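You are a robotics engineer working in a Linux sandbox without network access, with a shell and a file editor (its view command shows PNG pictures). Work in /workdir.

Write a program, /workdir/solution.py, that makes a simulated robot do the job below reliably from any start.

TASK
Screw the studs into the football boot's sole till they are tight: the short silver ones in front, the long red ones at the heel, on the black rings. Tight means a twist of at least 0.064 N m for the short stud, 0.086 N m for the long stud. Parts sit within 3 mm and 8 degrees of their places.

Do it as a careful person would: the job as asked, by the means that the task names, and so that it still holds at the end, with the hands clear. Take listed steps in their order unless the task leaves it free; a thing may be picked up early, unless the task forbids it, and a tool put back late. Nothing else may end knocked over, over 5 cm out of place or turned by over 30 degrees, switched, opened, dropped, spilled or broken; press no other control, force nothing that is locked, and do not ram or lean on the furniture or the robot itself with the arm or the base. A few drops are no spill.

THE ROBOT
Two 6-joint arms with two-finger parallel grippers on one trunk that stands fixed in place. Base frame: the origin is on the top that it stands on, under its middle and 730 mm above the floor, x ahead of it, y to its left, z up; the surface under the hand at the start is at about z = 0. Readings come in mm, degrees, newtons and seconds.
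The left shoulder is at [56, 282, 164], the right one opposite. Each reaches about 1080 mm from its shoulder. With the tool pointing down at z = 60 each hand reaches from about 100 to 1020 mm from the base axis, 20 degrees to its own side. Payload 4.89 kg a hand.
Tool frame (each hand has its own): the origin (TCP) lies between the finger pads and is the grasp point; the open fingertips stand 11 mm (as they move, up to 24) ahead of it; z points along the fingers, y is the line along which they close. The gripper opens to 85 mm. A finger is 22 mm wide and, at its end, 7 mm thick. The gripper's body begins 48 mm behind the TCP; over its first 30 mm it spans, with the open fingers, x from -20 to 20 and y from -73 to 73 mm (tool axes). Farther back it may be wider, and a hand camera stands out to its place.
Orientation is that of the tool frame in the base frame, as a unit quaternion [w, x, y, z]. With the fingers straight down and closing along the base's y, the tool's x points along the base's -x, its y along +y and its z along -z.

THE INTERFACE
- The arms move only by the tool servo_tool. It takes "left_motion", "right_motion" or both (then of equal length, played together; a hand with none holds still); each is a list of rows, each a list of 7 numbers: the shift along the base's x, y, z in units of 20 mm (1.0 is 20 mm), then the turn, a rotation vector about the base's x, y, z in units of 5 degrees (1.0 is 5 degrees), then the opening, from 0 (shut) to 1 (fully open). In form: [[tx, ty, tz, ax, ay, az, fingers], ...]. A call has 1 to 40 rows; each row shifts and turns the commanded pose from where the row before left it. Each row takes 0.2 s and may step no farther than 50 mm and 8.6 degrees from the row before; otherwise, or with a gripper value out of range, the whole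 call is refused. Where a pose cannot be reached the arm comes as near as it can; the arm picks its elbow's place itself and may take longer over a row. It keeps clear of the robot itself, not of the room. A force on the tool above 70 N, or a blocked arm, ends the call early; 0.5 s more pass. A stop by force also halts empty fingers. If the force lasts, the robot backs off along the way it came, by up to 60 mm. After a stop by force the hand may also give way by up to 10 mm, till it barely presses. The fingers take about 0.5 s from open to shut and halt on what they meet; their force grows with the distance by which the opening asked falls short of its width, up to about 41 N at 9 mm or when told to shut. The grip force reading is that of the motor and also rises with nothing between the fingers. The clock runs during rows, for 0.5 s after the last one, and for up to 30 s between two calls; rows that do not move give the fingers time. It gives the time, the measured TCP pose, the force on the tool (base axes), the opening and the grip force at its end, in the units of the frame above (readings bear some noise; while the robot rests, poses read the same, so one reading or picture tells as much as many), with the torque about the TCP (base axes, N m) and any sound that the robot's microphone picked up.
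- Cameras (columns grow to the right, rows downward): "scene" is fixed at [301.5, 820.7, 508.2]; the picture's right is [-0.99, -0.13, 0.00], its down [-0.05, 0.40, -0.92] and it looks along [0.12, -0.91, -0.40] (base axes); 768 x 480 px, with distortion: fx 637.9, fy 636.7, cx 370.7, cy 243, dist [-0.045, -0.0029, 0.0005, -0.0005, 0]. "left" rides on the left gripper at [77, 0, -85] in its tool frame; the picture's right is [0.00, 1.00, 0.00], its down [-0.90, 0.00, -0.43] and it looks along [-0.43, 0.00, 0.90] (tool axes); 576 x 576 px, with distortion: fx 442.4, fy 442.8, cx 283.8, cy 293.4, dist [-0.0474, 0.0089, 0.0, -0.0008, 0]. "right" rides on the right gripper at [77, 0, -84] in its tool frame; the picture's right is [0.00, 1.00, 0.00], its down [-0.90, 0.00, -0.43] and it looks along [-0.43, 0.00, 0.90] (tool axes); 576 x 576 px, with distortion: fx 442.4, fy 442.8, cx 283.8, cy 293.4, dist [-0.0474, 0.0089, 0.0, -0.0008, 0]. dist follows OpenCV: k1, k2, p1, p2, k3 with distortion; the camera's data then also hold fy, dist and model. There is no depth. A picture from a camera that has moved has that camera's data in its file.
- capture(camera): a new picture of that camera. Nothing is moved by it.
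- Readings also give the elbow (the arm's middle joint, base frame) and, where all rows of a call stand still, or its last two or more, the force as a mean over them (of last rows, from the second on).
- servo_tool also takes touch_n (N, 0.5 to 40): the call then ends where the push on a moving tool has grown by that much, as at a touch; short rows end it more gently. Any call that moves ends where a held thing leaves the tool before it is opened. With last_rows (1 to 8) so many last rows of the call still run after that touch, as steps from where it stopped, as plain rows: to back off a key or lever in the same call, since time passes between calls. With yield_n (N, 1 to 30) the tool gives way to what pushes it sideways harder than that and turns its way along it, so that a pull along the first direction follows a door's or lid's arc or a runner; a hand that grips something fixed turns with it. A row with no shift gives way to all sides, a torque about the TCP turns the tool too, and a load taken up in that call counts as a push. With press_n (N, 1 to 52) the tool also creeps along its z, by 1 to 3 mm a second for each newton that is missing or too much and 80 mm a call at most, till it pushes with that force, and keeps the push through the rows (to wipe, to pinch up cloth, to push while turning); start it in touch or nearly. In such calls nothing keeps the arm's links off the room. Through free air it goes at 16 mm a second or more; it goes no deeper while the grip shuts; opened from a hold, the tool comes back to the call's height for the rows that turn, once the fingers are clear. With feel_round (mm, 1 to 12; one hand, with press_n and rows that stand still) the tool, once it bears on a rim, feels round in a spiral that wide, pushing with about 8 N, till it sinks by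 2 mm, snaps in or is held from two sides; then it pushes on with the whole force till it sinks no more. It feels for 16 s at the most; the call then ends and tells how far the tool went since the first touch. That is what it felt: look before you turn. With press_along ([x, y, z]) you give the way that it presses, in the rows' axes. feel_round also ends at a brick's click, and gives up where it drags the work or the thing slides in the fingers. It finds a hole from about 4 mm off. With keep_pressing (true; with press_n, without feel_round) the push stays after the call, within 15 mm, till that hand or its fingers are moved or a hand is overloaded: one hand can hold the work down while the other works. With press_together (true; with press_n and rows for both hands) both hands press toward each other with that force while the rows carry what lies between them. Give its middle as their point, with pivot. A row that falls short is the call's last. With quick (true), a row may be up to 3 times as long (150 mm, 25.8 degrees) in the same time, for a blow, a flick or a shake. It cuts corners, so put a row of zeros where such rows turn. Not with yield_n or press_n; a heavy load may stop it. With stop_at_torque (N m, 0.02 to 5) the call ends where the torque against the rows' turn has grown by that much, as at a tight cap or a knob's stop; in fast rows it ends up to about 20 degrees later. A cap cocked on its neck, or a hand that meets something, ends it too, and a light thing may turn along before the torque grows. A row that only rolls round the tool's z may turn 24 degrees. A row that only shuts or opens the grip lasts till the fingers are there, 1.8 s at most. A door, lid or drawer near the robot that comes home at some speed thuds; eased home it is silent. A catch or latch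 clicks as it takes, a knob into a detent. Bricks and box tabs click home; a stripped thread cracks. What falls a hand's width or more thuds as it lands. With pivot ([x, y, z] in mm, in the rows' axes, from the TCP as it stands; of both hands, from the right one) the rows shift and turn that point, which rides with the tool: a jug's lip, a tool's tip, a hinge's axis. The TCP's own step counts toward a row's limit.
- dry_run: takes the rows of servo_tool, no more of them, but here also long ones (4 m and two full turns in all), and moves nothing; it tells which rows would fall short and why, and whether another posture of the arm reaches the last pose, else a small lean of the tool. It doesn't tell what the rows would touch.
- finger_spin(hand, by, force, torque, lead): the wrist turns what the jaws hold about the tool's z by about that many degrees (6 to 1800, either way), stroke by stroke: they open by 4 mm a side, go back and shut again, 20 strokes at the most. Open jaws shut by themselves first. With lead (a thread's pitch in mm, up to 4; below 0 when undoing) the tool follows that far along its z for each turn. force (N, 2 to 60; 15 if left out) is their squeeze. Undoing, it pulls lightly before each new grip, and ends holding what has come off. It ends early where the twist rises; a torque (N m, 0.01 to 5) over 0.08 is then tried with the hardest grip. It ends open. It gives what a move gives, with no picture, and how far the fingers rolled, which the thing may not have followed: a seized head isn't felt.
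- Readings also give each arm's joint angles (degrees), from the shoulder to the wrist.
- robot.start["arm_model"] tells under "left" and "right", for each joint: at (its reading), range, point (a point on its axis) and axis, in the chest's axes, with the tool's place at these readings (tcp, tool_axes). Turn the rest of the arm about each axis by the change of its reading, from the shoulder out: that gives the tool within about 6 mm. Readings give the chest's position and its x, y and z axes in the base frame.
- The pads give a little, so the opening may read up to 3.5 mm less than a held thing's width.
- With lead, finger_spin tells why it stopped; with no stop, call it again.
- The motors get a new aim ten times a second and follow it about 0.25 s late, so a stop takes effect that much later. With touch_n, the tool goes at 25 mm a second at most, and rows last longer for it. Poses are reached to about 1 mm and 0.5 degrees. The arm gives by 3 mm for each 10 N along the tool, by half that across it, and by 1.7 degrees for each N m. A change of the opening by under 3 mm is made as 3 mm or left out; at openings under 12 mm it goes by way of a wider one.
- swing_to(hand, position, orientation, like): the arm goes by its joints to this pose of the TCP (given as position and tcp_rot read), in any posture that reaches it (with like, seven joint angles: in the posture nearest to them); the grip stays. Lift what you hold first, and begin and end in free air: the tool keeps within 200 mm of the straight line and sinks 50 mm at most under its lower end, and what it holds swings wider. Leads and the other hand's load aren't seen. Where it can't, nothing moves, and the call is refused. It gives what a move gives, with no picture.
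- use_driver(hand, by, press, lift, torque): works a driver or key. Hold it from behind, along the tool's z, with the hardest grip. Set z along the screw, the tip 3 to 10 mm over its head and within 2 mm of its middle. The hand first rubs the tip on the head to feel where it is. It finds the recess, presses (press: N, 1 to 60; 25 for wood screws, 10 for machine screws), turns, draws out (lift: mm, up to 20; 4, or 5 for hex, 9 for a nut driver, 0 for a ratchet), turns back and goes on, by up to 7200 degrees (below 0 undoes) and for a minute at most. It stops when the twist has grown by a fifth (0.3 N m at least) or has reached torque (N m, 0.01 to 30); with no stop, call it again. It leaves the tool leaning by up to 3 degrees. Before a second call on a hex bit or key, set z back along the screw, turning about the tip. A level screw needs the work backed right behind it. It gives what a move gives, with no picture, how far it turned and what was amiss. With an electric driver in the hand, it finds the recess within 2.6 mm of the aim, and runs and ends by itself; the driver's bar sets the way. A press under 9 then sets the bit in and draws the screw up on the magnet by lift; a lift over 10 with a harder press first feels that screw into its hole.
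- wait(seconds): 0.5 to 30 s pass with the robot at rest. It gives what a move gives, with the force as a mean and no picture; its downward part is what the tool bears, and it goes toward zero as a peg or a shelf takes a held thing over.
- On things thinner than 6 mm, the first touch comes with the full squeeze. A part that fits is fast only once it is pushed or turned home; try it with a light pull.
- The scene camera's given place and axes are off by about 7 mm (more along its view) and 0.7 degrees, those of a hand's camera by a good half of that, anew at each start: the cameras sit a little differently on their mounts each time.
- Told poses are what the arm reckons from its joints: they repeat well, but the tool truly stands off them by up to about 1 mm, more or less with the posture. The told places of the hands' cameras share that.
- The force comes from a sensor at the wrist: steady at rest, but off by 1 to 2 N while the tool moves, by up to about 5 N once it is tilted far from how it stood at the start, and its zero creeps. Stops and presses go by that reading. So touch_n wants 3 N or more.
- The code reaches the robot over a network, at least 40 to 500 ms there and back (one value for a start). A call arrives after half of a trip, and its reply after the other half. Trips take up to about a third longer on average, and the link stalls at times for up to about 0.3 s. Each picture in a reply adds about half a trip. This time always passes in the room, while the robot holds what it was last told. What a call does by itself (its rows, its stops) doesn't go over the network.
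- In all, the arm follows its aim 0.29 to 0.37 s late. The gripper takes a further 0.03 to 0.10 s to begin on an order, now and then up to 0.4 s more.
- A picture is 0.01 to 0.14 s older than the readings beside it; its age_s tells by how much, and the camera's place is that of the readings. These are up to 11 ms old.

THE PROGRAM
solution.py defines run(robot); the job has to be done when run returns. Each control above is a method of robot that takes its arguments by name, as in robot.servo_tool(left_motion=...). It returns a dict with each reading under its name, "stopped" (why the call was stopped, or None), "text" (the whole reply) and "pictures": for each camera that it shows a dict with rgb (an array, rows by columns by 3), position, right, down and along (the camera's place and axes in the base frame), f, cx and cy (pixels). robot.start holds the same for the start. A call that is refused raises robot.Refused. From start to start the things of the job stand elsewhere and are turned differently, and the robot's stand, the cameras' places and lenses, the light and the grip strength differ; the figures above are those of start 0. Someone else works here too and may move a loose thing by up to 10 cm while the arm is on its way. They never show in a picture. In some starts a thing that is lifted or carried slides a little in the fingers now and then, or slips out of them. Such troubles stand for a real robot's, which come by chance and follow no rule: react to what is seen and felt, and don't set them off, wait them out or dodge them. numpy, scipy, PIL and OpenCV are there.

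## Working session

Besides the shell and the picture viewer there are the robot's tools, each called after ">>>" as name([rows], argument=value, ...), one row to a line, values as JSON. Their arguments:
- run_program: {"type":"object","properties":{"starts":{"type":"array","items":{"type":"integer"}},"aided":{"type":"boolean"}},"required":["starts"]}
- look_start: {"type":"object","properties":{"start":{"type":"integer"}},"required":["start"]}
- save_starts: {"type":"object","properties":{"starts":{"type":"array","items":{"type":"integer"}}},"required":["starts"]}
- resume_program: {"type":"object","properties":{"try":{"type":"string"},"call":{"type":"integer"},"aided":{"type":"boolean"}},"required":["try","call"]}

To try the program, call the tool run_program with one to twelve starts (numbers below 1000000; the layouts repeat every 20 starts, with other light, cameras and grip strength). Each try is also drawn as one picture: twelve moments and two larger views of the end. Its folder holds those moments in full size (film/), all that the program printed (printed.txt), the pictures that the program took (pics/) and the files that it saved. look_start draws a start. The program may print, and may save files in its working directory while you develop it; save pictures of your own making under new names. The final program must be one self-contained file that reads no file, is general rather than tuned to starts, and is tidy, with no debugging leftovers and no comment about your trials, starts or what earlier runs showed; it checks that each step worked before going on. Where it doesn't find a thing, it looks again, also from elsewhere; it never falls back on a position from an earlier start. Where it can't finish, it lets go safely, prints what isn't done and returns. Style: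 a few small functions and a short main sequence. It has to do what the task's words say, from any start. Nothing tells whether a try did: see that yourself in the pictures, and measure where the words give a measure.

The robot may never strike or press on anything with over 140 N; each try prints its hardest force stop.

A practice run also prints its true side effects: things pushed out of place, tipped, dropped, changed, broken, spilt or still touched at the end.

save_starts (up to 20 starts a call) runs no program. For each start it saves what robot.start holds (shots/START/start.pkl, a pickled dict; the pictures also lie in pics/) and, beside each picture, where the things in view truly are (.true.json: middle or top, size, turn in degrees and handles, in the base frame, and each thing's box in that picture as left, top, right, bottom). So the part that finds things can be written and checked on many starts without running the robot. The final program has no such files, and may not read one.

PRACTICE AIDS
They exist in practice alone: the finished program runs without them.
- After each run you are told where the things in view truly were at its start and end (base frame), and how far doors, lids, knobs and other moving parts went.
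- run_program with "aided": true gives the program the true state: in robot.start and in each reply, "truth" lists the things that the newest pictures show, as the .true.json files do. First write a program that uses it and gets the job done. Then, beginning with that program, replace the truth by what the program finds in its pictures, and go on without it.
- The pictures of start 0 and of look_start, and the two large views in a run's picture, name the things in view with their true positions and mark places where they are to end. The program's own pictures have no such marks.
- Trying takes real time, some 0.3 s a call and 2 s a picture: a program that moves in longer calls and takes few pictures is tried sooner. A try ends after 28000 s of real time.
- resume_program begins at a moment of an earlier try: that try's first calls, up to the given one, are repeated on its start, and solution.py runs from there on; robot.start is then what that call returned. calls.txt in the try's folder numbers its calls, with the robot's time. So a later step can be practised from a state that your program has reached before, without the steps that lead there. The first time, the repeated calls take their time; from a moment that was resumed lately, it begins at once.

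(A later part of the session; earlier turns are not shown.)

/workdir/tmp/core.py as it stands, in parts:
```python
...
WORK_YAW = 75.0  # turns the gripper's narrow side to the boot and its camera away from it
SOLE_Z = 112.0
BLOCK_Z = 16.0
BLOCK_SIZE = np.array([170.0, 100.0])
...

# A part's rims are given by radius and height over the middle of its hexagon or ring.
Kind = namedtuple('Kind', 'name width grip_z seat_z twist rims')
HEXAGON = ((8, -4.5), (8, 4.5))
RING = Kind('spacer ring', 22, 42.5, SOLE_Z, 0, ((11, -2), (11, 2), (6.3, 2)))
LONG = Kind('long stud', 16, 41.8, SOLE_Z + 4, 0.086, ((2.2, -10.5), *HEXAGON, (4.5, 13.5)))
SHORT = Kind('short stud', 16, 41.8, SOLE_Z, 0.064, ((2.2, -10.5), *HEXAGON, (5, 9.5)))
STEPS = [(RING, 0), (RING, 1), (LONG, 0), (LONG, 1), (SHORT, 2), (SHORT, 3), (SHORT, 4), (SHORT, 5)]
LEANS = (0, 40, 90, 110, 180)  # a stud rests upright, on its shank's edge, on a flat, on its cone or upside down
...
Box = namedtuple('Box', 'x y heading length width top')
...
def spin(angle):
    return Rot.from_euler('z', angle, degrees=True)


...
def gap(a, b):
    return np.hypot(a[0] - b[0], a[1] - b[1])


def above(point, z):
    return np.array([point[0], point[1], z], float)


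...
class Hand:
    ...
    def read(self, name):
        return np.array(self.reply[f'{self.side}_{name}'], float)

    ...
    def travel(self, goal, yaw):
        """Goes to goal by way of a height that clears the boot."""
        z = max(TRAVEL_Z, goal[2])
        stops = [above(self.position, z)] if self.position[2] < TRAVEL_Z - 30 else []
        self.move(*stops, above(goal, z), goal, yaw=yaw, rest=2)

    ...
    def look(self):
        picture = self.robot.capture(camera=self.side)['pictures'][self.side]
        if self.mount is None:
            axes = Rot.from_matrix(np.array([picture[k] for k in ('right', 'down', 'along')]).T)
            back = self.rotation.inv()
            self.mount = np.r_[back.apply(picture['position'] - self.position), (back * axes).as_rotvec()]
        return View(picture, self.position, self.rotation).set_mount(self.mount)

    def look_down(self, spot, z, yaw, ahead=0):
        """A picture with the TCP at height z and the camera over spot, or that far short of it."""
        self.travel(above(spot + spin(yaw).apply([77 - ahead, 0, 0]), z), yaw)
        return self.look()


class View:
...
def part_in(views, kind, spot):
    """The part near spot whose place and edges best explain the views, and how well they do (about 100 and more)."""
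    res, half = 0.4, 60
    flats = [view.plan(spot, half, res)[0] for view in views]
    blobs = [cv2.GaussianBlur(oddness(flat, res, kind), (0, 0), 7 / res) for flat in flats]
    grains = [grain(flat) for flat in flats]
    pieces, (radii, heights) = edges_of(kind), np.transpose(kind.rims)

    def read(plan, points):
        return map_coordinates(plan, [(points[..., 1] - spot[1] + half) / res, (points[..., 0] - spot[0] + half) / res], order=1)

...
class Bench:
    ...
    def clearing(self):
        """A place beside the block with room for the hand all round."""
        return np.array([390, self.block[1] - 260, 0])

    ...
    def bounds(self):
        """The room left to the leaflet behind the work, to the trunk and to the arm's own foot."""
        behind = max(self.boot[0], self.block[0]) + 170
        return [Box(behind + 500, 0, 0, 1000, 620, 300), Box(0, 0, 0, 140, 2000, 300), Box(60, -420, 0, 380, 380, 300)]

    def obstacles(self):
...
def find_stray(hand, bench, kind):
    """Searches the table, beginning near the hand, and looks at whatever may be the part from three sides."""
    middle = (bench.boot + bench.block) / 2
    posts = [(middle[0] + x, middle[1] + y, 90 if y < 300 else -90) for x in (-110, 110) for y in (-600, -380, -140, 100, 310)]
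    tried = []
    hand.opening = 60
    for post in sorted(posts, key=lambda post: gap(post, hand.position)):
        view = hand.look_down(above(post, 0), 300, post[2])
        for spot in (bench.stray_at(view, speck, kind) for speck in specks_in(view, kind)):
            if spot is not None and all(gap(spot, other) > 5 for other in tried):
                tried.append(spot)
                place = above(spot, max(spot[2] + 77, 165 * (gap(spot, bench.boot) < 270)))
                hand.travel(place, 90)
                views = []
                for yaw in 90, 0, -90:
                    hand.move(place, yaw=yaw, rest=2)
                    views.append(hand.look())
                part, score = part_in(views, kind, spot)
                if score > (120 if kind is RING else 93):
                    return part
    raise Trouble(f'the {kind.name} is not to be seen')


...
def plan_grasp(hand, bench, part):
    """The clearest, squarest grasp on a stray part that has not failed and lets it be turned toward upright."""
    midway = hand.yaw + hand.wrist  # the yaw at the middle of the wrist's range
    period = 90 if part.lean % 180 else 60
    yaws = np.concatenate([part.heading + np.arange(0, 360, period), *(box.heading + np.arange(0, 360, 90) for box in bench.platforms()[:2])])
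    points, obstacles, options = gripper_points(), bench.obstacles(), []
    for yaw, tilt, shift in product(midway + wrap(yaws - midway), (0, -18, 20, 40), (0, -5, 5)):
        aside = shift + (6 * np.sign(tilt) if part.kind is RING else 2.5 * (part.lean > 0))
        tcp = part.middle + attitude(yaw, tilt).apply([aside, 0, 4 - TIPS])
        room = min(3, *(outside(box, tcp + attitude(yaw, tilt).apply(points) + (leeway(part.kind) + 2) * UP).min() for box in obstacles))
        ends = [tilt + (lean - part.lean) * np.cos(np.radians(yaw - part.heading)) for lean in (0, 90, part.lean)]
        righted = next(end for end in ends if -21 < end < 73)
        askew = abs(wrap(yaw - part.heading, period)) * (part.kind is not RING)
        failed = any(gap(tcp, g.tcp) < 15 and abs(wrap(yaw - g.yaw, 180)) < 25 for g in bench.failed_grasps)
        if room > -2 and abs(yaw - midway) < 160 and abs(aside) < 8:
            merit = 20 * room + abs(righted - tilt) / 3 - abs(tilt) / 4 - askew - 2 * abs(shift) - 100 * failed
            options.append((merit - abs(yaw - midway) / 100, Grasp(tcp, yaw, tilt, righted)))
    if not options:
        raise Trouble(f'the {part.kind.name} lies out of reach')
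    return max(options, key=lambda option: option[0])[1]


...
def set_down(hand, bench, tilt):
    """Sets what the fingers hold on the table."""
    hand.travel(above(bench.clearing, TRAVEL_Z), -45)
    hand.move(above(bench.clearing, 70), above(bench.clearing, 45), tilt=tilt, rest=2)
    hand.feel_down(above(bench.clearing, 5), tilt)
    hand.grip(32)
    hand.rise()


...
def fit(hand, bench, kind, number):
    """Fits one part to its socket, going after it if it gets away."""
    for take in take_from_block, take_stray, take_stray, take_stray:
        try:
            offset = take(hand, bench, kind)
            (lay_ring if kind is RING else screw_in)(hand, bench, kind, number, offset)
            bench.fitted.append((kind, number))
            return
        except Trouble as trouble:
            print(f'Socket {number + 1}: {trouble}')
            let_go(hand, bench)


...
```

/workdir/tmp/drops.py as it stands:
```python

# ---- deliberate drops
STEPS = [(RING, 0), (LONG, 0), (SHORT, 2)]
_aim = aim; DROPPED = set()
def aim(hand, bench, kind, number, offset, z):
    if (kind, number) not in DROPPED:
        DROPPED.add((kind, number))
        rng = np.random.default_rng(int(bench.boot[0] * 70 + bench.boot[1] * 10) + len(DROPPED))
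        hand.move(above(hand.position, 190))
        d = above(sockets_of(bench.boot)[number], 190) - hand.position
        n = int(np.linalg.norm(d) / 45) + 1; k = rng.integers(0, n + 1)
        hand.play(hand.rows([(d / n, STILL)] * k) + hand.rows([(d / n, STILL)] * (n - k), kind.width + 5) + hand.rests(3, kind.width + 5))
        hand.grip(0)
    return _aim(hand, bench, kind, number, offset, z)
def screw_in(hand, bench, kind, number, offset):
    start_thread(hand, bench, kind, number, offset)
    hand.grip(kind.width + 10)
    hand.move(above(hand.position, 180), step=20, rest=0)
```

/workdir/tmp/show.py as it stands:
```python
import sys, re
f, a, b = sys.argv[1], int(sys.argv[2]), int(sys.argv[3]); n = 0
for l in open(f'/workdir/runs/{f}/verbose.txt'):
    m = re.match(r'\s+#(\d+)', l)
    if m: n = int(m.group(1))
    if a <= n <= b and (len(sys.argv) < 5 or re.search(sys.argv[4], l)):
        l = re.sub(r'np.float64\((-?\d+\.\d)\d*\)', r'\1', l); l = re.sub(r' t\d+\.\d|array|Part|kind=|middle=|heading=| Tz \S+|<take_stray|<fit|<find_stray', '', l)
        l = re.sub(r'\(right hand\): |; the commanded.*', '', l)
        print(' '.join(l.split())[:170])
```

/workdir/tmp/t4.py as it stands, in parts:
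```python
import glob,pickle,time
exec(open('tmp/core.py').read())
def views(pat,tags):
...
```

```bash
cd /workdir; python tmp/show.py 022_start119 117 520 'TROUBLE|^part_in|^plan_grasp|^pick_up' | cut -c1-150 | head -40; python tmp/show.py 022_start106 30 330 'TROUBLE|^part_in|^plan_grasp|^pick_up|find_block ->|out of reach|F.-?[0-9][0-9]' | cut -c1-170 | head -50
```

```text
part_in -> (('long stud', ([ 523.93, -436.47, 8.94]), -83.9, lean=110), 129.2)
plan_grasp -> Grasp(tcp=([ 523.67, -433.98, 29.44]), yaw=-83.9, tilt=0, righted=-20.0)
pick_up -> True
part_in -> (('long stud', ([ 398.11, -372.55, 8.39]), -44.3, lean=110), 120.2)
plan_grasp -> Grasp(tcp=([ 396.32, -370.8 , 28.89]), yaw=-44.3, tilt=0, righted=-20.0)
pick_up -> True
part_in -> (('long stud', ([ 398.28, -372.35, 8.6 ]), -43.8, lean=110), 119.1)
plan_grasp -> Grasp(tcp=([ 396.48, -370.61, 29.1 ]), yaw=-43.8, tilt=0, righted=-20.0)
pick_up -> True
part_in -> (('long stud', ([ 398.39, -371.9 , 8.03]), -43.1, lean=110), 118.8)
plan_grasp -> Grasp(tcp=([ 396.57, -370.19, 28.53]), yaw=-43.1, tilt=0, righted=-20.0)
pick_up -> True
part_in -> (('long stud', ([ 398.01, -372.08, 8.16]), -44.7, lean=110), 120.2)
plan_grasp -> Grasp(tcp=([ 396.23, -370.32, 28.66]), yaw=-44.7, tilt=0, righted=-20.0)
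pick_up -> True
part_in -> (('long stud', ([ 398.24, -372.42, 8.81]), -44.4, lean=110), 119.5)
plan_grasp -> Grasp(tcp=([ 396.46, -370.67, 29.31]), yaw=-44.4, tilt=0, righted=-20.0)
pick_up -> True
TROUBLE take_stray: the long stud could not be taken up again
part_in -> (('long stud', ([ 398.6 , -372.65, 8.39]), -44.4, lean=110), 119.8)
plan_grasp -> Grasp(tcp=([ 396.82, -370.9 , 28.89]), yaw=-44.4, tilt=0, righted=-20.0)
pick_up -> True
part_in -> (('long stud', ([ 398.37, -372.59, 8.36]), -45.9, lean=110), 120.4)
plan_grasp -> Grasp(tcp=([ 396.63, -370.79, 28.86]), yaw=-45.9, tilt=0, righted=-20.0)
pick_up -> True
part_in -> (('long stud', ([ 398.93, -372.91, 8.36]), -44.1, lean=110), 121.3)
plan_grasp -> Grasp(tcp=([ 397.13, -371.17, 28.86]), yaw=-44.1, tilt=0, righted=-20.0)
pick_up -> True
part_in -> (('long stud', ([ 398.6 , -371.3 , 8.44]), -45.0, lean=110), 120.0)
plan_grasp -> Grasp(tcp=([ 396.83, -369.53, 28.94]), yaw=-45.0, tilt=0, righted=-20.0)
pick_up -> True
part_in -> (('long stud', ([ 398.79, -371.87, 8.57]), -44.3, lean=110), 120.8)
plan_grasp -> Grasp(tcp=([ 397. , -370.12, 29.07]), yaw=-44.3, tilt=0, righted=-20.0)
pick_up -> True
part_in -> (('long stud', ([ 399.13, -373.23, 8.65]), -44.5, lean=110), 120.3)
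plan_grasp -> Grasp(tcp=([ 397.35, -371.48, 29.15]), yaw=-44.5, tilt=0, righted=-20.0)
pick_up -> True
TROUBLE take_stray: the long stud could not be taken up again
TROUBLE aim: the short stud slipped out of the fingers
TROUBLE start_thread: the short stud slipped out of the fingers
TROUBLE aim: the spacer ring slipped out of the fingers
part_in -> (('spacer ring', ([237.23, 225.89, 103.7 ]), 133.9, lean=0), 61.3)
part_in -> (('spacer ring', ([200.69, 236.45, 113.08]), -71.2, lean=0), 36.7)
part_in -> (('spacer ring', ([316.21, 219.2 , 107.66]), 76.6, lean=0), 58.4)
part_in -> (('spacer ring', ([ 262.87, -108.54, 17.8 ]), 68.3, lean=0), 162.5)
plan_grasp -> Grasp(tcp=([ 259.71, -116.51, 37.36]), yaw=-111.6, tilt=40, righted=40.0)
#75 move<pick_up n4 {'touch_n': 7} [260.1, -116.1, 153.4] y-111.7 p40.0 F[1.3, -0.9, 0.5] op 32.0 0.1 j6 128.1 ["right hand out of reach, approached as far as the arm can
#76 move<settle<pick_up n10 [260.0, -116.1, 153.4] y-111.7 p40.0 F[1.3, -1.2, 0.4] op 32.0 0.0 j6 128.1 ["right hand out of reach, approached as far as the arm can: row 1
#77 move<settle<pick_up n10 [260.0, -116.1, 153.4] y-111.7 p40.0 F[1.3, -0.9, 0.7] op 32.0 0.1 j6 128.1 ["right hand out of reach, approached as far as the arm can: row 1
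#78 move<settle<pick_up n10 [260.0, -116.1, 153.4] y-111.7 p40.0 F[1.3, -0.9, 0.3] op 32.0 0.1 j6 128.1 ["right hand out of reach, approached as far as the arm can: row 1
pick_up -> False
part_in -> (('spacer ring', ([ 263.15, -108.32, 17.67]), 188.1, lean=0), 162.5)
plan_grasp -> Grasp(tcp=([263.15, -95.91, 34.02]), yaw=90.0, tilt=40, righted=40.0)
pick_up -> False
part_in -> (('spacer ring', ([ 263.06, -108.48, 17.29]), 141.2, lean=0), 160.7)
plan_grasp -> Grasp(tcp=([ 262.9 , -109.08, 38.64]), yaw=74.7, tilt=-18, righted=-18.0)
pick_up -> False
part_in -> (('spacer ring', ([ 272.45, -108.71, 17.75]), 112.7, lean=0), 159.5)
plan_grasp -> Grasp(tcp=([ 274.8 , -114.31, 37.36]), yaw=-67.2, tilt=20, righted=20.0)
pick_up -> False
part_in -> (('spacer ring', ([ 271.11, -104.26, 17.84]), -70.0, lean=0), 156.1)
plan_grasp -> Grasp(tcp=([ 271.11, -104.26, 38.34]), yaw=90.0, tilt=0, righted=0.0)
pick_up -> True
find_block -> (([ 301.88, -152.04, 87.56]), [('spacer ring', ([ 324.1 , -217.84, 25. ]), 26.4, lean=0), ('long stud', ([ 277.69, -173
TROUBLE aim: the long stud slipped out of the fingers
TROUBLE start_thread: the long stud slipped out of the fingers
part_in -> (('long stud', ([224.08, 146.62, 127.74]), -92.0, lean=90), 72.4)
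part_in -> (('long stud', ([232.72, 76.78, 8.58]), -175.0, lean=110), 119.9)
plan_grasp -> Grasp(tcp=([232.93, 74.29, 29.08]), yaw=94.9, tilt=0, righted=np.float64(2.0206672185931328e-14))
pick_up -> True
part_in -> (('long stud', ([ 390.84, -415.17, 7.86]), 44.4, lean=90), 126.8)
plan_grasp -> Grasp(tcp=([ 397.05, -409.07, 26.59]), yaw=-135.5, tilt=-18, righted=72.0)
pick_up -> True
part_in -> (('long stud', ([ 377.55, -399.14, 11.19]), 103.9, lean=0), 156.9)
plan_grasp -> Grasp(tcp=([ 377.55, -399.14, 31.69]), yaw=-16.0, tilt=0, righted=0.0)
pick_up -> True
TROUBLE aim: the short stud slipped out of the fingers
TROUBLE start_thread: the short stud slipped out of the fingers
part_in -> (('short stud', ([319.36, 56.29, 7.85]), 88.0, lean=90), 117.2)
plan_grasp -> Grasp(tcp=([319.28, 53.8 , 28.35]), yaw=88.0, tilt=0, righted=0.0)
pick_up -> True
part_in -> (('short stud', ([ 391.88, -413.73, 7.68]), -46.1, lean=90), 115.1)
plan_grasp -> Grasp(tcp=([ 397.92, -420.01, 26.4 ]), yaw=133.8, tilt=-18, righted=72.0)
pick_up -> True
TROUBLE take_stray: stopped in row 8 the held thing left the tool
```

```bash
cd /workdir; cp tmp/core.py tmp/core_v3.py; python - <<'E'
s=open('tmp/core.py').read()
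def rep(a,b):
    global s
    assert s.count(a)==1,(a,s.count(a))
    s=s.replace(a,b)
rep("""SOLE_Z = 112.0
""","""FOOT = np.array([60.0, -420.0, 0.0])  # where the working arm stands
SOLE_Z = 112.0
""")
rep("""        self.travel(above(spot + spin(yaw).apply([77 - ahead, 0, 0]), z), yaw)
        return self.look()
""","""        goal = spot + spin(yaw).apply([77 - ahead, 0, 0])
        self.travel(above(FOOT + (goal - FOOT) * max(1, 270 / gap(goal, FOOT)), z), yaw)
        return self.look()
""")
rep("return np.array([390, self.block[1] - 260, 0])","return np.array([390, min(self.block[1] - 180, -400), 0])")
rep('''"""The room left to the leaflet behind the work, to the trunk and to the arm's own foot."""''','''"""The room left to the leaflet behind the work, to the trunk, to the arm's own foot and to the table's end."""''')
rep("return [Box(behind + 500, 0, 0, 1000, 620, 300), Box(0, 0, 0, 140, 2000, 300), Box(60, -420, 0, 380, 380, 300)]",
"""return [Box(behind + 500, 0, 0, 1000, 620, 300), Box(0, 0, 0, 140, 2000, 300),
                Box(*FOOT[:2], 0, 380, 380, 300), Box(500, -1020, 0, 2000, 1000, 300)]""")
rep("""    posts = [(middle[0] + x, middle[1] + y, 90 if y < 300 else -90) for x in (-110, 110) for y in (-600, -380, -140, 100, 310)]
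""","""    posts = [(middle[0] + x, middle[1] + y, 90 if y < 300 else -90) for x in (-110, 110) for y in (-340, -120, 100, 310)]
    posts.append((*bench.clearing[:2], 90))
""")
rep("if score > (120 if kind is RING else 93):","if score > kind.likeness:")
rep("# A part's rims are given by radius and height over the middle of its hexagon or ring.","# A part's rims are given by radius and height over the middle of its hexagon or ring; likeness is the least score of part_in.")
rep("'name width grip_z seat_z twist rims'","'name width grip_z seat_z twist likeness rims'")
rep("SOLE_Z, 0, ((11","SOLE_Z, 0, 110, ((11")
rep("0.086, ((2.2","0.086, 85, ((2.2")
rep("0.064, ((2.2","0.064, 95, ((2.2")
rep("and how well they do (about 100 and more).","and a score of how well they do.")
rep("""        ends = [tilt + (lean - part.lean) * np.cos(np.radians(yaw - part.heading)) for lean in (0, 90, part.lean)]
        righted = next(end for end in ends if -21 < end < 73)
""","""        facing = -np.cos(np.radians(yaw - part.heading)) * (part.lean > 0)  # 1 where more tilt raises the part
        ends = [tilt + (part.lean - lean) * facing for lean in LEANS]
        righted = next(end for end in ends if -21 < end < 73)
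""")
rep("merit = 20 * room + abs(righted - tilt) / 3 - abs(tilt) / 4","merit = 20 * room + abs(righted - tilt) / 3 + 8 * facing - abs(tilt) / 4")
rep("TRAVEL_Z), -45)","TRAVEL_Z), -20)")
rep("for take in take_from_block, take_stray, take_stray, take_stray:","for take in take_from_block, take_stray, take_stray, take_from_block, take_stray:")
open('tmp/core.py','w').write(s)
E
cat tmp/core.py tmp/debug.py tmp/drops.py > solution.py; python -c "import solution"; rm -f verbose.txt
```

```text
(no output)
```

>>> run_program(starts=[106,107,117,118,119,120,121,122,123,124,125,129], aided=true)

```text
start 106: the program ran to its end; ended at 1279 s after 542 calls; force stops 0; side effects: none; picture: runs/023_start106/film.png
truly, at the start (base frame, mm): boot cradle middle [320.0, 173.0, 58.0], turned -15.0 degrees; spacer ring middle [271.0, -216.0, 26.0], turned -90.0 degrees; spacer ring middle [319.0, -216.0, 26.0], turned -90.0 degrees; short stud middle [271.0, -86.0, 20.0], turned -90.0 degrees; short stud middle [319.0, -86.0, 20.0], turned -90.0 degrees; short stud middle [271.0, -130.0, 20.0], turned -90.0 degrees; short stud middle [319.0, -130.0, 20.0], turned -90.0 degrees; long stud middle [271.0, -174.0, 22.0], turned -90.0 degrees; long stud middle [319.0, -174.0, 22.0], turned -90.0 degrees; boot stud leaflet middle [598.0, -30.0, 133.0], turned -90.0 degrees; pink t-shirt middle [649.0, 414.0, 46.0], its own corners (two of the hem, then the upper outer ends) [[747.0, 371.0, 2.0], [715.0, 390.0, 2.0], [745.0, 453.0, 31.0], [744.0, 440.0, 4.0]], the middle of its top edge [590.0, 435.0, 79.0], 12% lying open; stud block middle [295.0, -150.0, 14.0], turned -90.0 degrees
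truly, at the end (base frame, mm): boot cradle middle [320.0, 173.0, 58.0], turned -15.0 degrees; spacer ring middle [234.0, 218.0, 114.0], turned -100.0 degrees; spacer ring middle [319.0, -216.0, 26.0], turned -90.0 degrees; short stud middle [348.0, 195.0, 121.0], turned 99.0 degrees; short stud middle [319.0, -86.0, 20.0], turned -90.0 degrees; short stud middle [394.0, 196.0, 120.0], turned 167.0 degrees; short stud middle [319.0, -130.0, 20.0], turned -90.0 degrees; long stud middle [362.0, -389.0, 8.0], turned -107.0 degrees; long stud middle [235.0, 219.0, 127.0], turned 108.0 degrees; boot stud leaflet middle [598.0, -30.0, 133.0], turned -90.0 degrees; pink t-shirt middle [649.0, 414.0, 46.0], its own corners (two of the hem, then the upper outer ends) [[747.0, 371.0, 2.0], [715.0, 390.0, 2.0], [745.0, 453.0, 31.0], [744.0, 440.0, 4.0]], the middle of its top edge [590.0, 435.0, 79.0], 12% lying open; stud block middle [296.0, -150.0, 14.0], turned -90.0 degrees
Socket 1: the spacer ring slipped out of the fingers
Socket 1: the long stud slipped out of the fingers
Socket 1: the long stud could not be taken up again
Socket 1: the long stud could not be taken up again
Socket 3: the short stud slipped out of the fingers
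Socket 3: the thread does not catch
Socket 3: stopped in row 11 (right hand): the held thing left the tool; the commanded pose is now the measured one

start 107: the program ran to its end; ended at 1093 s after 503 calls; force stops 0; side effects: none; picture: runs/023_start107/film.png
truly, at the start (base frame, mm): boot cradle middle [242.0, 233.0, 58.0], turned -149.0 degrees; spacer ring middle [259.0, -162.0, 26.0], turned -91.0 degrees; spacer ring middle [307.0, -163.0, 26.0], turned -91.0 degrees; short stud middle [261.0, -32.0, 20.0], turned -91.0 degrees; short stud middle [309.0, -33.0, 20.0], turned -91.0 degrees; short stud middle [260.0, -76.0, 20.0], turned -91.0 degrees; short stud middle [308.0, -77.0, 20.0], turned -91.0 degrees; long stud middle [260.0, -120.0, 22.0], turned -91.0 degrees; long stud middle [308.0, -121.0, 22.0], turned -91.0 degrees; boot stud leaflet middle [615.0, 63.0, 133.0], turned -83.0 degrees; pink t-shirt middle [649.0, 463.0, 46.0], its own corners (two of the hem, then the upper outer ends) [[747.0, 421.0, 2.0], [715.0, 440.0, 2.0], [746.0, 503.0, 31.0], [744.0, 489.0, 4.0]], the middle of its top edge [590.0, 485.0, 79.0], 12% lying open; stud block middle [284.0, -96.0, 14.0], turned -91.0 degrees
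truly, at the end (base frame, mm): boot cradle middle [242.0, 233.0, 58.0], turned -149.0 degrees; spacer ring middle [335.0, 262.0, 114.0], turned -100.0 degrees; spacer ring middle [307.0, -163.0, 26.0], turned -91.0 degrees; short stud middle [238.0, 197.0, 121.0], turned 107.0 degrees; short stud middle [260.0, -76.0, 20.0], turned -92.0 degrees; short stud middle [308.0, -77.0, 20.0], turned -91.0 degrees; long stud middle [335.0, 262.0, 127.0], turned 103.0 degrees; stud block middle [284.0, -96.0, 14.0], turned -91.0 degrees; boot stud leaflet middle [615.0, 63.0, 133.0], turned -83.0 degrees
Socket 1: the spacer ring slipped out of the fingers
Socket 1: the long stud slipped out of the fingers
Socket 1: the long stud is not to be seen
Socket 1: the long stud could not be taken up again
Socket 3: the short stud slipped out of the fingers
Socket 3: the short stud is not to be seen
Socket 3: the short stud is not to be seen

start 117: the program ran to its end; ended at 662 s after 332 calls; force stops 0; side effects: none; picture: runs/023_start117/film.png
truly, at the start (base frame, mm): boot cradle middle [306.0, 270.0, 58.0], turned -115.0 degrees; spacer ring middle [271.0, -166.0, 26.0], turned -90.0 degrees; spacer ring middle [319.0, -166.0, 26.0], turned -90.0 degrees; short stud middle [271.0, -36.0, 20.0], turned -90.0 degrees; short stud middle [319.0, -36.0, 20.0], turned -90.0 degrees; short stud middle [271.0, -80.0, 20.0], turned -90.0 degrees; short stud middle [319.0, -80.0, 20.0], turned -90.0 degrees; long stud middle [271.0, -124.0, 22.0], turned -90.0 degrees; long stud middle [319.0, -124.0, 22.0], turned -90.0 degrees; pink t-shirt middle [649.0, 464.0, 46.0], its own corners (two of the hem, then the upper outer ends) [[747.0, 421.0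, 2.0], [715.0, 440.0, 2.0], [745.0, 503.0, 31.0], [744.0, 490.0, 4.0]], the middle of its top edge [590.0, 485.0, 79.0], 12% lying open; boot stud leaflet middle [623.0, 53.0, 133.0], turned -73.0 degrees; stud block middle [295.0, -100.0, 14.0], turned -90.0 degrees
truly, at the end (base frame, mm): boot cradle middle [307.0, 269.0, 58.0], turned -115.0 degrees; spacer ring middle [284.0, -108.0, 18.0], turned -44.0 degrees; spacer ring middle [367.0, 345.0, 114.0], turned -90.0 degrees; short stud middle [324.0, 237.0, 121.0], turned 102.0 degrees; short stud middle [297.0, -328.0, 8.0], turned -39.0 degrees; short stud middle [271.0, -80.0, 20.0], turned -90.0 degrees; short stud middle [319.0, -80.0, 20.0], turned -90.0 degrees; long stud middle [271.0, -124.0, 22.0], turned -90.0 degrees; long stud middle [367.0, 345.0, 127.0], turned 104.0 degrees; boot stud leaflet middle [623.0, 53.0, 133.0], turned -73.0 degrees; stud block middle [295.0, -100.0, 14.0], turned -90.0 degrees
Socket 1: the spacer ring slipped out of the fingers
Socket 1: the spacer ring is not to be seen
Socket 1: the spacer ring is not to be seen
Socket 1: the long stud slipped out of the fingers
Socket 3: the short stud slipped out of the fingers
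Socket 3: the short stud is not to be seen
Socket 3: the short stud is not to be seen

start 118: the program ran to its end; ended at 1075 s after 474 calls; force stops 0; side effects: none; picture: runs/023_start118/film.png
truly, at the start (base frame, mm): boot cradle middle [237.0, 183.0, 58.0], turned -13.0 degrees; spacer ring middle [265.0, -165.0, 26.0], turned -90.0 degrees; spacer ring middle [313.0, -165.0, 26.0], turned -90.0 degrees; short stud middle [264.0, -35.0, 20.0], turned -90.0 degrees; short stud middle [312.0, -35.0, 20.0], turned -90.0 degrees; short stud middle [264.0, -79.0, 20.0], turned -90.0 degrees; short stud middle [312.0, -79.0, 20.0], turned -90.0 degrees; long stud middle [264.0, -123.0, 22.0], turned -90.0 degrees; long stud middle [312.0, -123.0, 22.0], turned -90.0 degrees; boot stud leaflet middle [559.0, 75.0, 133.0], turned -97.0 degrees; pink t-shirt middle [649.0, 464.0, 46.0], its own corners (two of the hem, then the upper outer ends) [[747.0, 421.0, 2.0], [715.0, 440.0, 2.0], [745.0, 503.0, 31.0], [744.0, 490.0, 4.0]], the middle of its top edge [590.0, 485.0, 79.0], 12% lying open
truly, at the end (base frame, mm): boot cradle middle [237.0, 183.0, 58.0], turned -13.0 degrees; spacer ring middle [150.0, 226.0, 114.0], turned -165.0 degrees; spacer ring middle [312.0, -165.0, 26.0], turned -90.0 degrees; short stud middle [264.0, -35.0, 20.0], turned -90.0 degrees; short stud middle [265.0, 206.0, 121.0], turned 104.0 degrees; short stud middle [264.0, -79.0, 20.0], turned -90.0 degrees; short stud middle [312.0, -79.0, 20.0], turned -90.0 degrees; long stud middle [413.0, -452.0, 8.0], turned 175.0 degrees; long stud middle [150.0, 226.0, 127.0], turned 115.0 degrees; boot stud leaflet middle [559.0, 75.0, 133.0], turned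 -97.0 degrees; stud block middle [288.0, -99.0, 14.0], turned -90.0 degrees
Socket 1: the spacer ring slipped out of the fingers
Socket 1: the long stud slipped out of the fingers
Socket 1: the long stud could not be taken up again
Socket 1: stopped in row 8 (right hand): the held thing left the tool; the commanded pose is now the measured one
Socket 3: the short stud slipped out of the fingers

start 119: the program ran to its end; ended at 517 s after 216 calls; force stops 0; side effects: none; picture: runs/023_start119/film.png
truly, at the start (base frame, mm): boot cradle middle [287.0, 219.0, 58.0], turned -106.0 degrees; spacer ring middle [221.0, -166.0, 26.0], turned -90.0 degrees; spacer ring middle [269.0, -166.0, 26.0], turned -90.0 degrees; short stud middle [221.0, -36.0, 20.0], turned -90.0 degrees; short stud middle [269.0, -36.0, 20.0], turned -90.0 degrees; short stud middle [221.0, -80.0, 20.0], turned -90.0 degrees; short stud middle [269.0, -80.0, 20.0], turned -90.0 degrees; long stud middle [221.0, -124.0, 22.0], turned -90.0 degrees; long stud middle [269.0, -124.0, 22.0], turned -90.0 degrees; boot stud leaflet middle [545.0, 40.0, 133.0], turned -84.0 degrees; pink t-shirt middle [599.0, 464.0, 46.0], its own corners (two of the hem, then the upper outer ends) [[697.0, 421.0, 2.0], [665.0, 440.0, 2.0], [696.0, 503.0, 31.0], [694.0, 489.0, 4.0]], the middle of its top edge [540.0, 485.0, 79.0], 12% lying open
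truly, at the end (base frame, mm): boot cradle middle [287.0, 219.0, 58.0], turned -106.0 degrees; spacer ring middle [335.0, 303.0, 114.0], turned -59.0 degrees; spacer ring middle [271.0, -167.0, 26.0], turned -90.0 degrees; short stud middle [222.0, -37.0, 20.0], turned -89.0 degrees; short stud middle [309.0, 190.0, 121.0], turned 101.0 degrees; short stud middle [232.0, -268.0, 8.0], turned 174.0 degrees; short stud middle [270.0, -81.0, 20.0], turned -89.0 degrees; long stud middle [335.0, 303.0, 127.0], turned 104.0 degrees; boot stud leaflet middle [545.0, 40.0, 133.0], turned -84.0 degrees; stud block middle [247.0, -101.0, 14.0], turned -90.0 degrees
Socket 1: the spacer ring slipped out of the fingers
Socket 1: the long stud slipped out of the fingers
Socket 1: the long stud is not to be seen
Socket 1: the long stud is not to be seen
Socket 3: the short stud slipped out of the fingers
Socket 3: stopped in row 7 (right hand): the held thing left the tool; the commanded pose is now the measured one
Socket 3: stopped in row 18 (right hand): the held thing left the tool; the commanded pose is now the measured one

start 120: the program ran to its end; ended at 509 s after 241 calls; force stops 0; side effects: none; picture: runs/023_start120/film.png
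truly, at the start (base frame, mm): boot cradle middle [310.0, 177.0, 58.0], turned -142.0 degrees; spacer ring middle [321.0, -166.0, 26.0], turned -90.0 degrees; spacer ring middle [369.0, -166.0, 26.0], turned -90.0 degrees; short stud middle [369.0, -36.0, 20.0], turned -90.0 degrees; short stud middle [321.0, -80.0, 20.0], turned -90.0 degrees; short stud middle [369.0, -80.0, 20.0], turned -90.0 degrees; long stud middle [321.0, -124.0, 22.0], turned -90.0 degrees; long stud middle [369.0, -124.0, 22.0], turned -90.0 degrees; boot stud leaflet middle [668.0, 29.0, 133.0], turned -99.0 degrees; pink t-shirt middle [699.0, 463.0, 46.0], its own corners (two of the hem, then the upper outer ends) [[797.0, 421.0, 2.0], [765.0, 439.0, 2.0], [796.0, 503.0, 31.0], [794.0, 489.0, 4.0]], the middle of its top edge [640.0, 485.0, 79.0], 12% lying open
truly, at the end (base frame, mm): boot cradle middle [310.0, 177.0, 58.0], turned -142.0 degrees; spacer ring middle [398.0, 217.0, 114.0], turned -16.0 degrees; spacer ring middle [369.0, -161.0, 26.0], turned -90.0 degrees; short stud middle [321.0, -31.0, 20.0], turned -90.0 degrees; short stud middle [310.0, 140.0, 121.0], turned 99.0 degrees; short stud middle [321.0, -75.0, 20.0], turned -103.0 degrees; short stud middle [369.0, -75.0, 20.0], turned -90.0 degrees; long stud middle [466.0, 81.0, 8.0], turned -45.0 degrees; long stud middle [397.0, 217.0, 127.0], turned 96.0 degrees; stud block middle [345.0, -95.0, 14.0], turned -90.0 degrees; boot stud leaflet middle [668.0, 29.0, 133.0], turned -99.0 degrees
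Socket 1: the spacer ring slipped out of the fingers
Socket 1: the long stud slipped out of the fingers
Socket 1: the long stud is not to be seen
Socket 1: the long stud is not to be seen
Socket 3: the short stud slipped out of the fingers

start 121: the program ran to its end; ended at 1277 s after 537 calls; force stops 0; side effects: none; picture: runs/023_start121/film.png
truly, at the start (base frame, mm): boot cradle middle [294.0, 213.0, 58.0], turned -33.0 degrees; spacer ring middle [280.0, -165.0, 26.0], turned -86.0 degrees; spacer ring middle [328.0, -162.0, 26.0], turned -86.0 degrees; short stud middle [271.0, -36.0, 20.0], turned -86.0 degrees; short stud middle [319.0, -32.0, 20.0], turned -86.0 degrees; short stud middle [274.0, -80.0, 20.0], turned -86.0 degrees; short stud middle [322.0, -76.0, 20.0], turned -86.0 degrees; long stud middle [277.0, -124.0, 22.0], turned -86.0 degrees; long stud middle [325.0, -120.0, 22.0], turned -86.0 degrees; boot stud leaflet middle [596.0, 71.0, 133.0], turned -93.0 degrees; pink t-shirt middle [649.0, 463.0, 46.0], its own corners (two of the hem, then the upper outer ends) [[747.0, 421.0, 2.0], [715.0, 440.0, 2.0], [746.0, 503.0, 31.0], [744.0, 489.0, 4.0]], the middle of its top edge [590.0, 485.0, 79.0], 12% lying open
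truly, at the end (base frame, mm): boot cradle middle [294.0, 213.0, 58.0], turned -33.0 degrees; spacer ring middle [228.0, 283.0, 114.0], turned -51.0 degrees; spacer ring middle [328.0, -162.0, 26.0], turned -86.0 degrees; short stud middle [271.0, -36.0, 20.0], turned -86.0 degrees; short stud middle [374.0, -393.0, 8.0], turned 160.0 degrees; short stud middle [328.0, 225.0, 121.0], turned 101.0 degrees; short stud middle [322.0, -76.0, 20.0], turned -86.0 degrees; long stud middle [353.0, -387.0, 8.0], turned 69.0 degrees; long stud middle [227.0, 283.0, 127.0], turned 111.0 degrees; boot stud leaflet middle [596.0, 71.0, 133.0], turned -93.0 degrees; stud block middle [300.0, -98.0, 14.0], turned -86.0 degrees
Socket 1: the spacer ring slipped out of the fingers
Socket 1: the long stud slipped out of the fingers
Socket 1: the long stud could not be taken up again
Socket 1: the long stud could not be taken up again
Socket 3: the short stud slipped out of the fingers
Socket 3: the short stud is not to be seen
Socket 3: the short stud is not to be seen

start 122: the program ran to its end; ended at 634 s after 286 calls; force stops 0; side effects: none; picture: runs/023_start122/film.png
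truly, at the start (base frame, mm): boot cradle middle [380.0, 192.0, 58.0], turned 92.0 degrees; spacer ring middle [321.0, -216.0, 26.0], turned -90.0 degrees; spacer ring middle [369.0, -216.0, 26.0], turned -90.0 degrees; short stud middle [321.0, -86.0, 20.0], turned -90.0 degrees; short stud middle [369.0, -86.0, 20.0], turned -90.0 degrees; short stud middle [321.0, -130.0, 20.0], turned -90.0 degrees; short stud middle [369.0, -130.0, 20.0], turned -90.0 degrees; long stud middle [321.0, -174.0, 22.0], turned -90.0 degrees; long stud middle [369.0, -174.0, 22.0], turned -90.0 degrees; boot stud leaflet middle [629.0, -19.0, 133.0], turned -72.0 degrees; stud block middle [345.0, -150.0, 14.0], turned -90.0 degrees; pink t-shirt middle [699.0, 413.0, 46.0], its own corners (two of the hem, then the upper outer ends) [[797.0, 371.0, 2.0], [765.0, 389.0, 2.0], [796.0, 453.0, 31.0], [794.0, 439.0, 4.0]], the middle of its top edge [640.0, 435.0, 79.0], 12% lying open
truly, at the end (base frame, mm): boot cradle middle [380.0, 191.0, 58.0], turned 92.0 degrees; spacer ring middle [360.0, 97.0, 114.0], turned -42.0 degrees; spacer ring middle [369.0, -216.0, 26.0], turned -90.0 degrees; short stud middle [321.0, -86.0, 20.0], turned -90.0 degrees; short stud middle [354.0, 77.0, 120.0], turned 132.0 degrees; short stud middle [350.0, 212.0, 121.0], turned 99.0 degrees; short stud middle [369.0, -130.0, 20.0], turned -90.0 degrees; long stud middle [360.0, 96.0, 127.0], turned 91.0 degrees; long stud middle [367.0, -134.0, 42.0], turned -88.0 degrees; boot stud leaflet middle [629.0, -19.0, 133.0], turned -72.0 degrees
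Socket 1: the spacer ring slipped out of the fingers
Socket 1: stopped in row 6 (right hand): the held thing left the tool; the commanded pose is now the measured one
Socket 1: the long stud slipped out of the fingers
Socket 1: the long stud is not to be seen
Socket 1: the long stud is not to be seen
Socket 3: the short stud slipped out of the fingers
Socket 3: the short stud is not to be seen
Socket 3: the short stud is not to be seen

start 123: the program ran to its end; ended at 783 s after 357 calls; force stops 0; side effects: none; picture: runs/023_start123/film.png
truly, at the start (base frame, mm): boot cradle middle [307.0, 187.0, 58.0], turned -140.0 degrees; spacer ring middle [321.0, -166.0, 26.0], turned -90.0 degrees; spacer ring middle [369.0, -166.0, 26.0], turned -90.0 degrees; short stud middle [321.0, -36.0, 20.0], turned -90.0 degrees; short stud middle [369.0, -36.0, 20.0], turned -90.0 degrees; short stud middle [321.0, -80.0, 20.0], turned -90.0 degrees; short stud middle [369.0, -80.0, 20.0], turned -90.0 degrees; long stud middle [321.0, -124.0, 22.0], turned -90.0 degrees; long stud middle [369.0, -124.0, 22.0], turned -90.0 degrees; boot stud leaflet middle [673.0, -18.0, 133.0], turned -86.0 degrees; pink t-shirt middle [699.0, 463.0, 46.0], its own corners (two of the hem, then the upper outer ends) [[797.0, 421.0, 2.0], [765.0, 439.0, 2.0], [796.0, 503.0, 31.0], [794.0, 489.0, 4.0]], the middle of its top edge [640.0, 485.0, 79.0], 12% lying open; stud block middle [345.0, -100.0, 14.0], turned -90.0 degrees
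truly, at the end (base frame, mm): 
Socket 1: the spacer ring slipped out of the fingers
Socket 1: the long stud slipped out of the fingers
Socket 3: the short stud slipped out of the fingers
Socket 3: the short stud is not to be seen
Socket 3: the short stud is not to be seen

start 124: the program ran to its end; ended at 1223 s after 521 calls; force stops 0; side effects: none; picture: runs/023_start124/film.png
truly, at the start (base frame, mm): boot cradle middle [307.0, 191.0, 58.0], turned -144.0 degrees; spacer ring middle [330.0, -165.0, 26.0], turned -90.0 degrees; spacer ring middle [378.0, -165.0, 26.0], turned -90.0 degrees; short stud middle [330.0, -35.0, 20.0], turned -90.0 degrees; short stud middle [378.0, -35.0, 20.0], turned -90.0 degrees; short stud middle [330.0, -79.0, 20.0], turned -90.0 degrees; short stud middle [378.0, -79.0, 20.0], turned -90.0 degrees; long stud middle [330.0, -123.0, 22.0], turned -90.0 degrees; long stud middle [378.0, -123.0, 22.0], turned -90.0 degrees; boot stud leaflet middle [615.0, 33.0, 133.0], turned -100.0 degrees; pink t-shirt middle [699.0, 463.0, 46.0], its own corners (two of the hem, then the upper outer ends) [[797.0, 421.0, 2.0], [765.0, 439.0, 2.0], [796.0, 503.0, 31.0], [794.0, 489.0, 4.0]], the middle of its top edge [640.0, 485.0, 79.0], 12% lying open; stud block middle [354.0, -99.0, 14.0], turned -90.0 degrees
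truly, at the end (base frame, mm): boot cradle middle [307.0, 189.0, 58.0], turned -145.0 degrees; spacer ring middle [397.0, 225.0, 114.0], turned -127.0 degrees; spacer ring middle [384.0, -165.0, 26.0], turned -90.0 degrees; short stud middle [336.0, -35.0, 20.0], turned -90.0 degrees; short stud middle [306.0, 153.0, 121.0], turned 99.0 degrees; short stud middle [379.0, -396.0, 10.0], turned -21.0 degrees; short stud middle [384.0, -79.0, 20.0], turned -90.0 degrees; long stud middle [360.0, -389.0, 8.0], turned 160.0 degrees; long stud middle [397.0, 225.0, 127.0], turned 97.0 degrees; stud block middle [359.0, -99.0, 14.0], turned -90.0 degrees; boot stud leaflet middle [615.0, 33.0, 133.0], turned -100.0 degrees
Socket 1: the spacer ring slipped out of the fingers
Socket 1: the long stud slipped out of the fingers
Socket 1: the long stud is not to be seen
Socket 1: the long stud could not be taken up again
Socket 3: the short stud slipped out of the fingers
Socket 3: the short stud is not to be seen
Socket 3: the short stud is not to be seen

start 125: the program ran to its end; ended at 1264 s after 608 calls; force stops 0; side effects: none; picture: runs/023_start125/film.png
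truly, at the start (base frame, mm): boot cradle middle [238.0, 80.0, 58.0], turned -158.0 degrees; spacer ring middle [271.0, -216.0, 26.0], turned -90.0 degrees; spacer ring middle [319.0, -216.0, 26.0], turned -90.0 degrees; short stud middle [319.0, -86.0, 20.0], turned -90.0 degrees; short stud middle [271.0, -130.0, 20.0], turned -90.0 degrees; short stud middle [319.0, -130.0, 20.0], turned -90.0 degrees; long stud middle [271.0, -174.0, 22.0], turned -90.0 degrees; long stud middle [319.0, -174.0, 22.0], turned -90.0 degrees; boot stud leaflet middle [629.0, -57.0, 133.0], turned -94.0 degrees
truly, at the end (base frame, mm): boot cradle middle [238.0, 80.0, 58.0], turned -158.0 degrees; spacer ring middle [301.0, -117.0, 18.0], turned -83.0 degrees; spacer ring middle [333.0, 93.0, 114.0], turned -90.0 degrees; short stud middle [228.0, 45.0, 121.0], turned 100.0 degrees; short stud middle [319.0, -86.0, 20.0], turned -90.0 degrees; short stud middle [319.0, -130.0, 20.0], turned -90.0 degrees; long stud middle [363.0, -390.0, 8.0], turned -118.0 degrees; long stud middle [333.0, 93.0, 127.0], turned 94.0 degrees; stud block middle [295.0, -150.0, 14.0], turned -90.0 degrees
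Socket 1: the spacer ring slipped out of the fingers
Socket 1: the spacer ring is not to be seen
Socket 1: the spacer ring is not to be seen
Socket 1: the long stud slipped out of the fingers
Socket 1: the long stud could not be taken up again
Socket 1: the long stud could not be taken up again
Socket 3: the short stud slipped out of the fingers
Socket 3: the short stud is not to be seen
Socket 3: the short stud is not to be seen

start 129: the program ran to its end; ended at 654 s after 280 calls; force stops 0; side effects: none; picture: runs/023_start129/film.png
truly, at the start (base frame, mm): boot cradle middle [273.0, 216.0, 58.0], turned -61.0 degrees; spacer ring middle [271.0, -216.0, 26.0], turned -90.0 degrees; spacer ring middle [319.0, -216.0, 26.0], turned -90.0 degrees; short stud middle [271.0, -86.0, 20.0], turned -90.0 degrees; short stud middle [319.0, -86.0, 20.0], turned -90.0 degrees; short stud middle [271.0, -130.0, 20.0], turned -90.0 degrees; short stud middle [319.0, -130.0, 20.0], turned -90.0 degrees; long stud middle [271.0, -174.0, 22.0], turned -90.0 degrees; long stud middle [319.0, -174.0, 22.0], turned -90.0 degrees; boot stud leaflet middle [604.0, 1.0, 133.0], turned -92.0 degrees; pink t-shirt middle [649.0, 413.0, 46.0], its own corners (two of the hem, then the upper outer ends) [[747.0, 371.0, 2.0], [715.0, 390.0, 2.0], [746.0, 453.0, 31.0], [744.0, 439.0, 4.0]], the middle of its top edge [590.0, 435.0, 79.0], 12% lying open; stud block middle [295.0, -150.0, 14.0], turned -90.0 degrees
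truly, at the end (base frame, mm): boot cradle middle [273.0, 216.0, 58.0], turned -61.0 degrees; spacer ring middle [247.0, 309.0, 114.0], turned 121.0 degrees; short stud middle [271.0, -87.0, 20.0], turned -89.0 degrees; short stud middle [309.0, 211.0, 121.0], turned 103.0 degrees; short stud middle [319.0, -130.0, 20.0], turned -90.0 degrees; long stud middle [247.0, 309.0, 127.0], turned 50.0 degrees; long stud middle [319.0, -174.0, 22.0], turned -90.0 degrees; boot stud leaflet middle [604.0, 1.0, 133.0], turned -92.0 degrees
Socket 1: the spacer ring slipped out of the fingers
Socket 1: the long stud slipped out of the fingers
Socket 3: the short stud slipped out of the fingers
Socket 3: the short stud is not to be seen
Socket 3: the short stud is not to be seen
```

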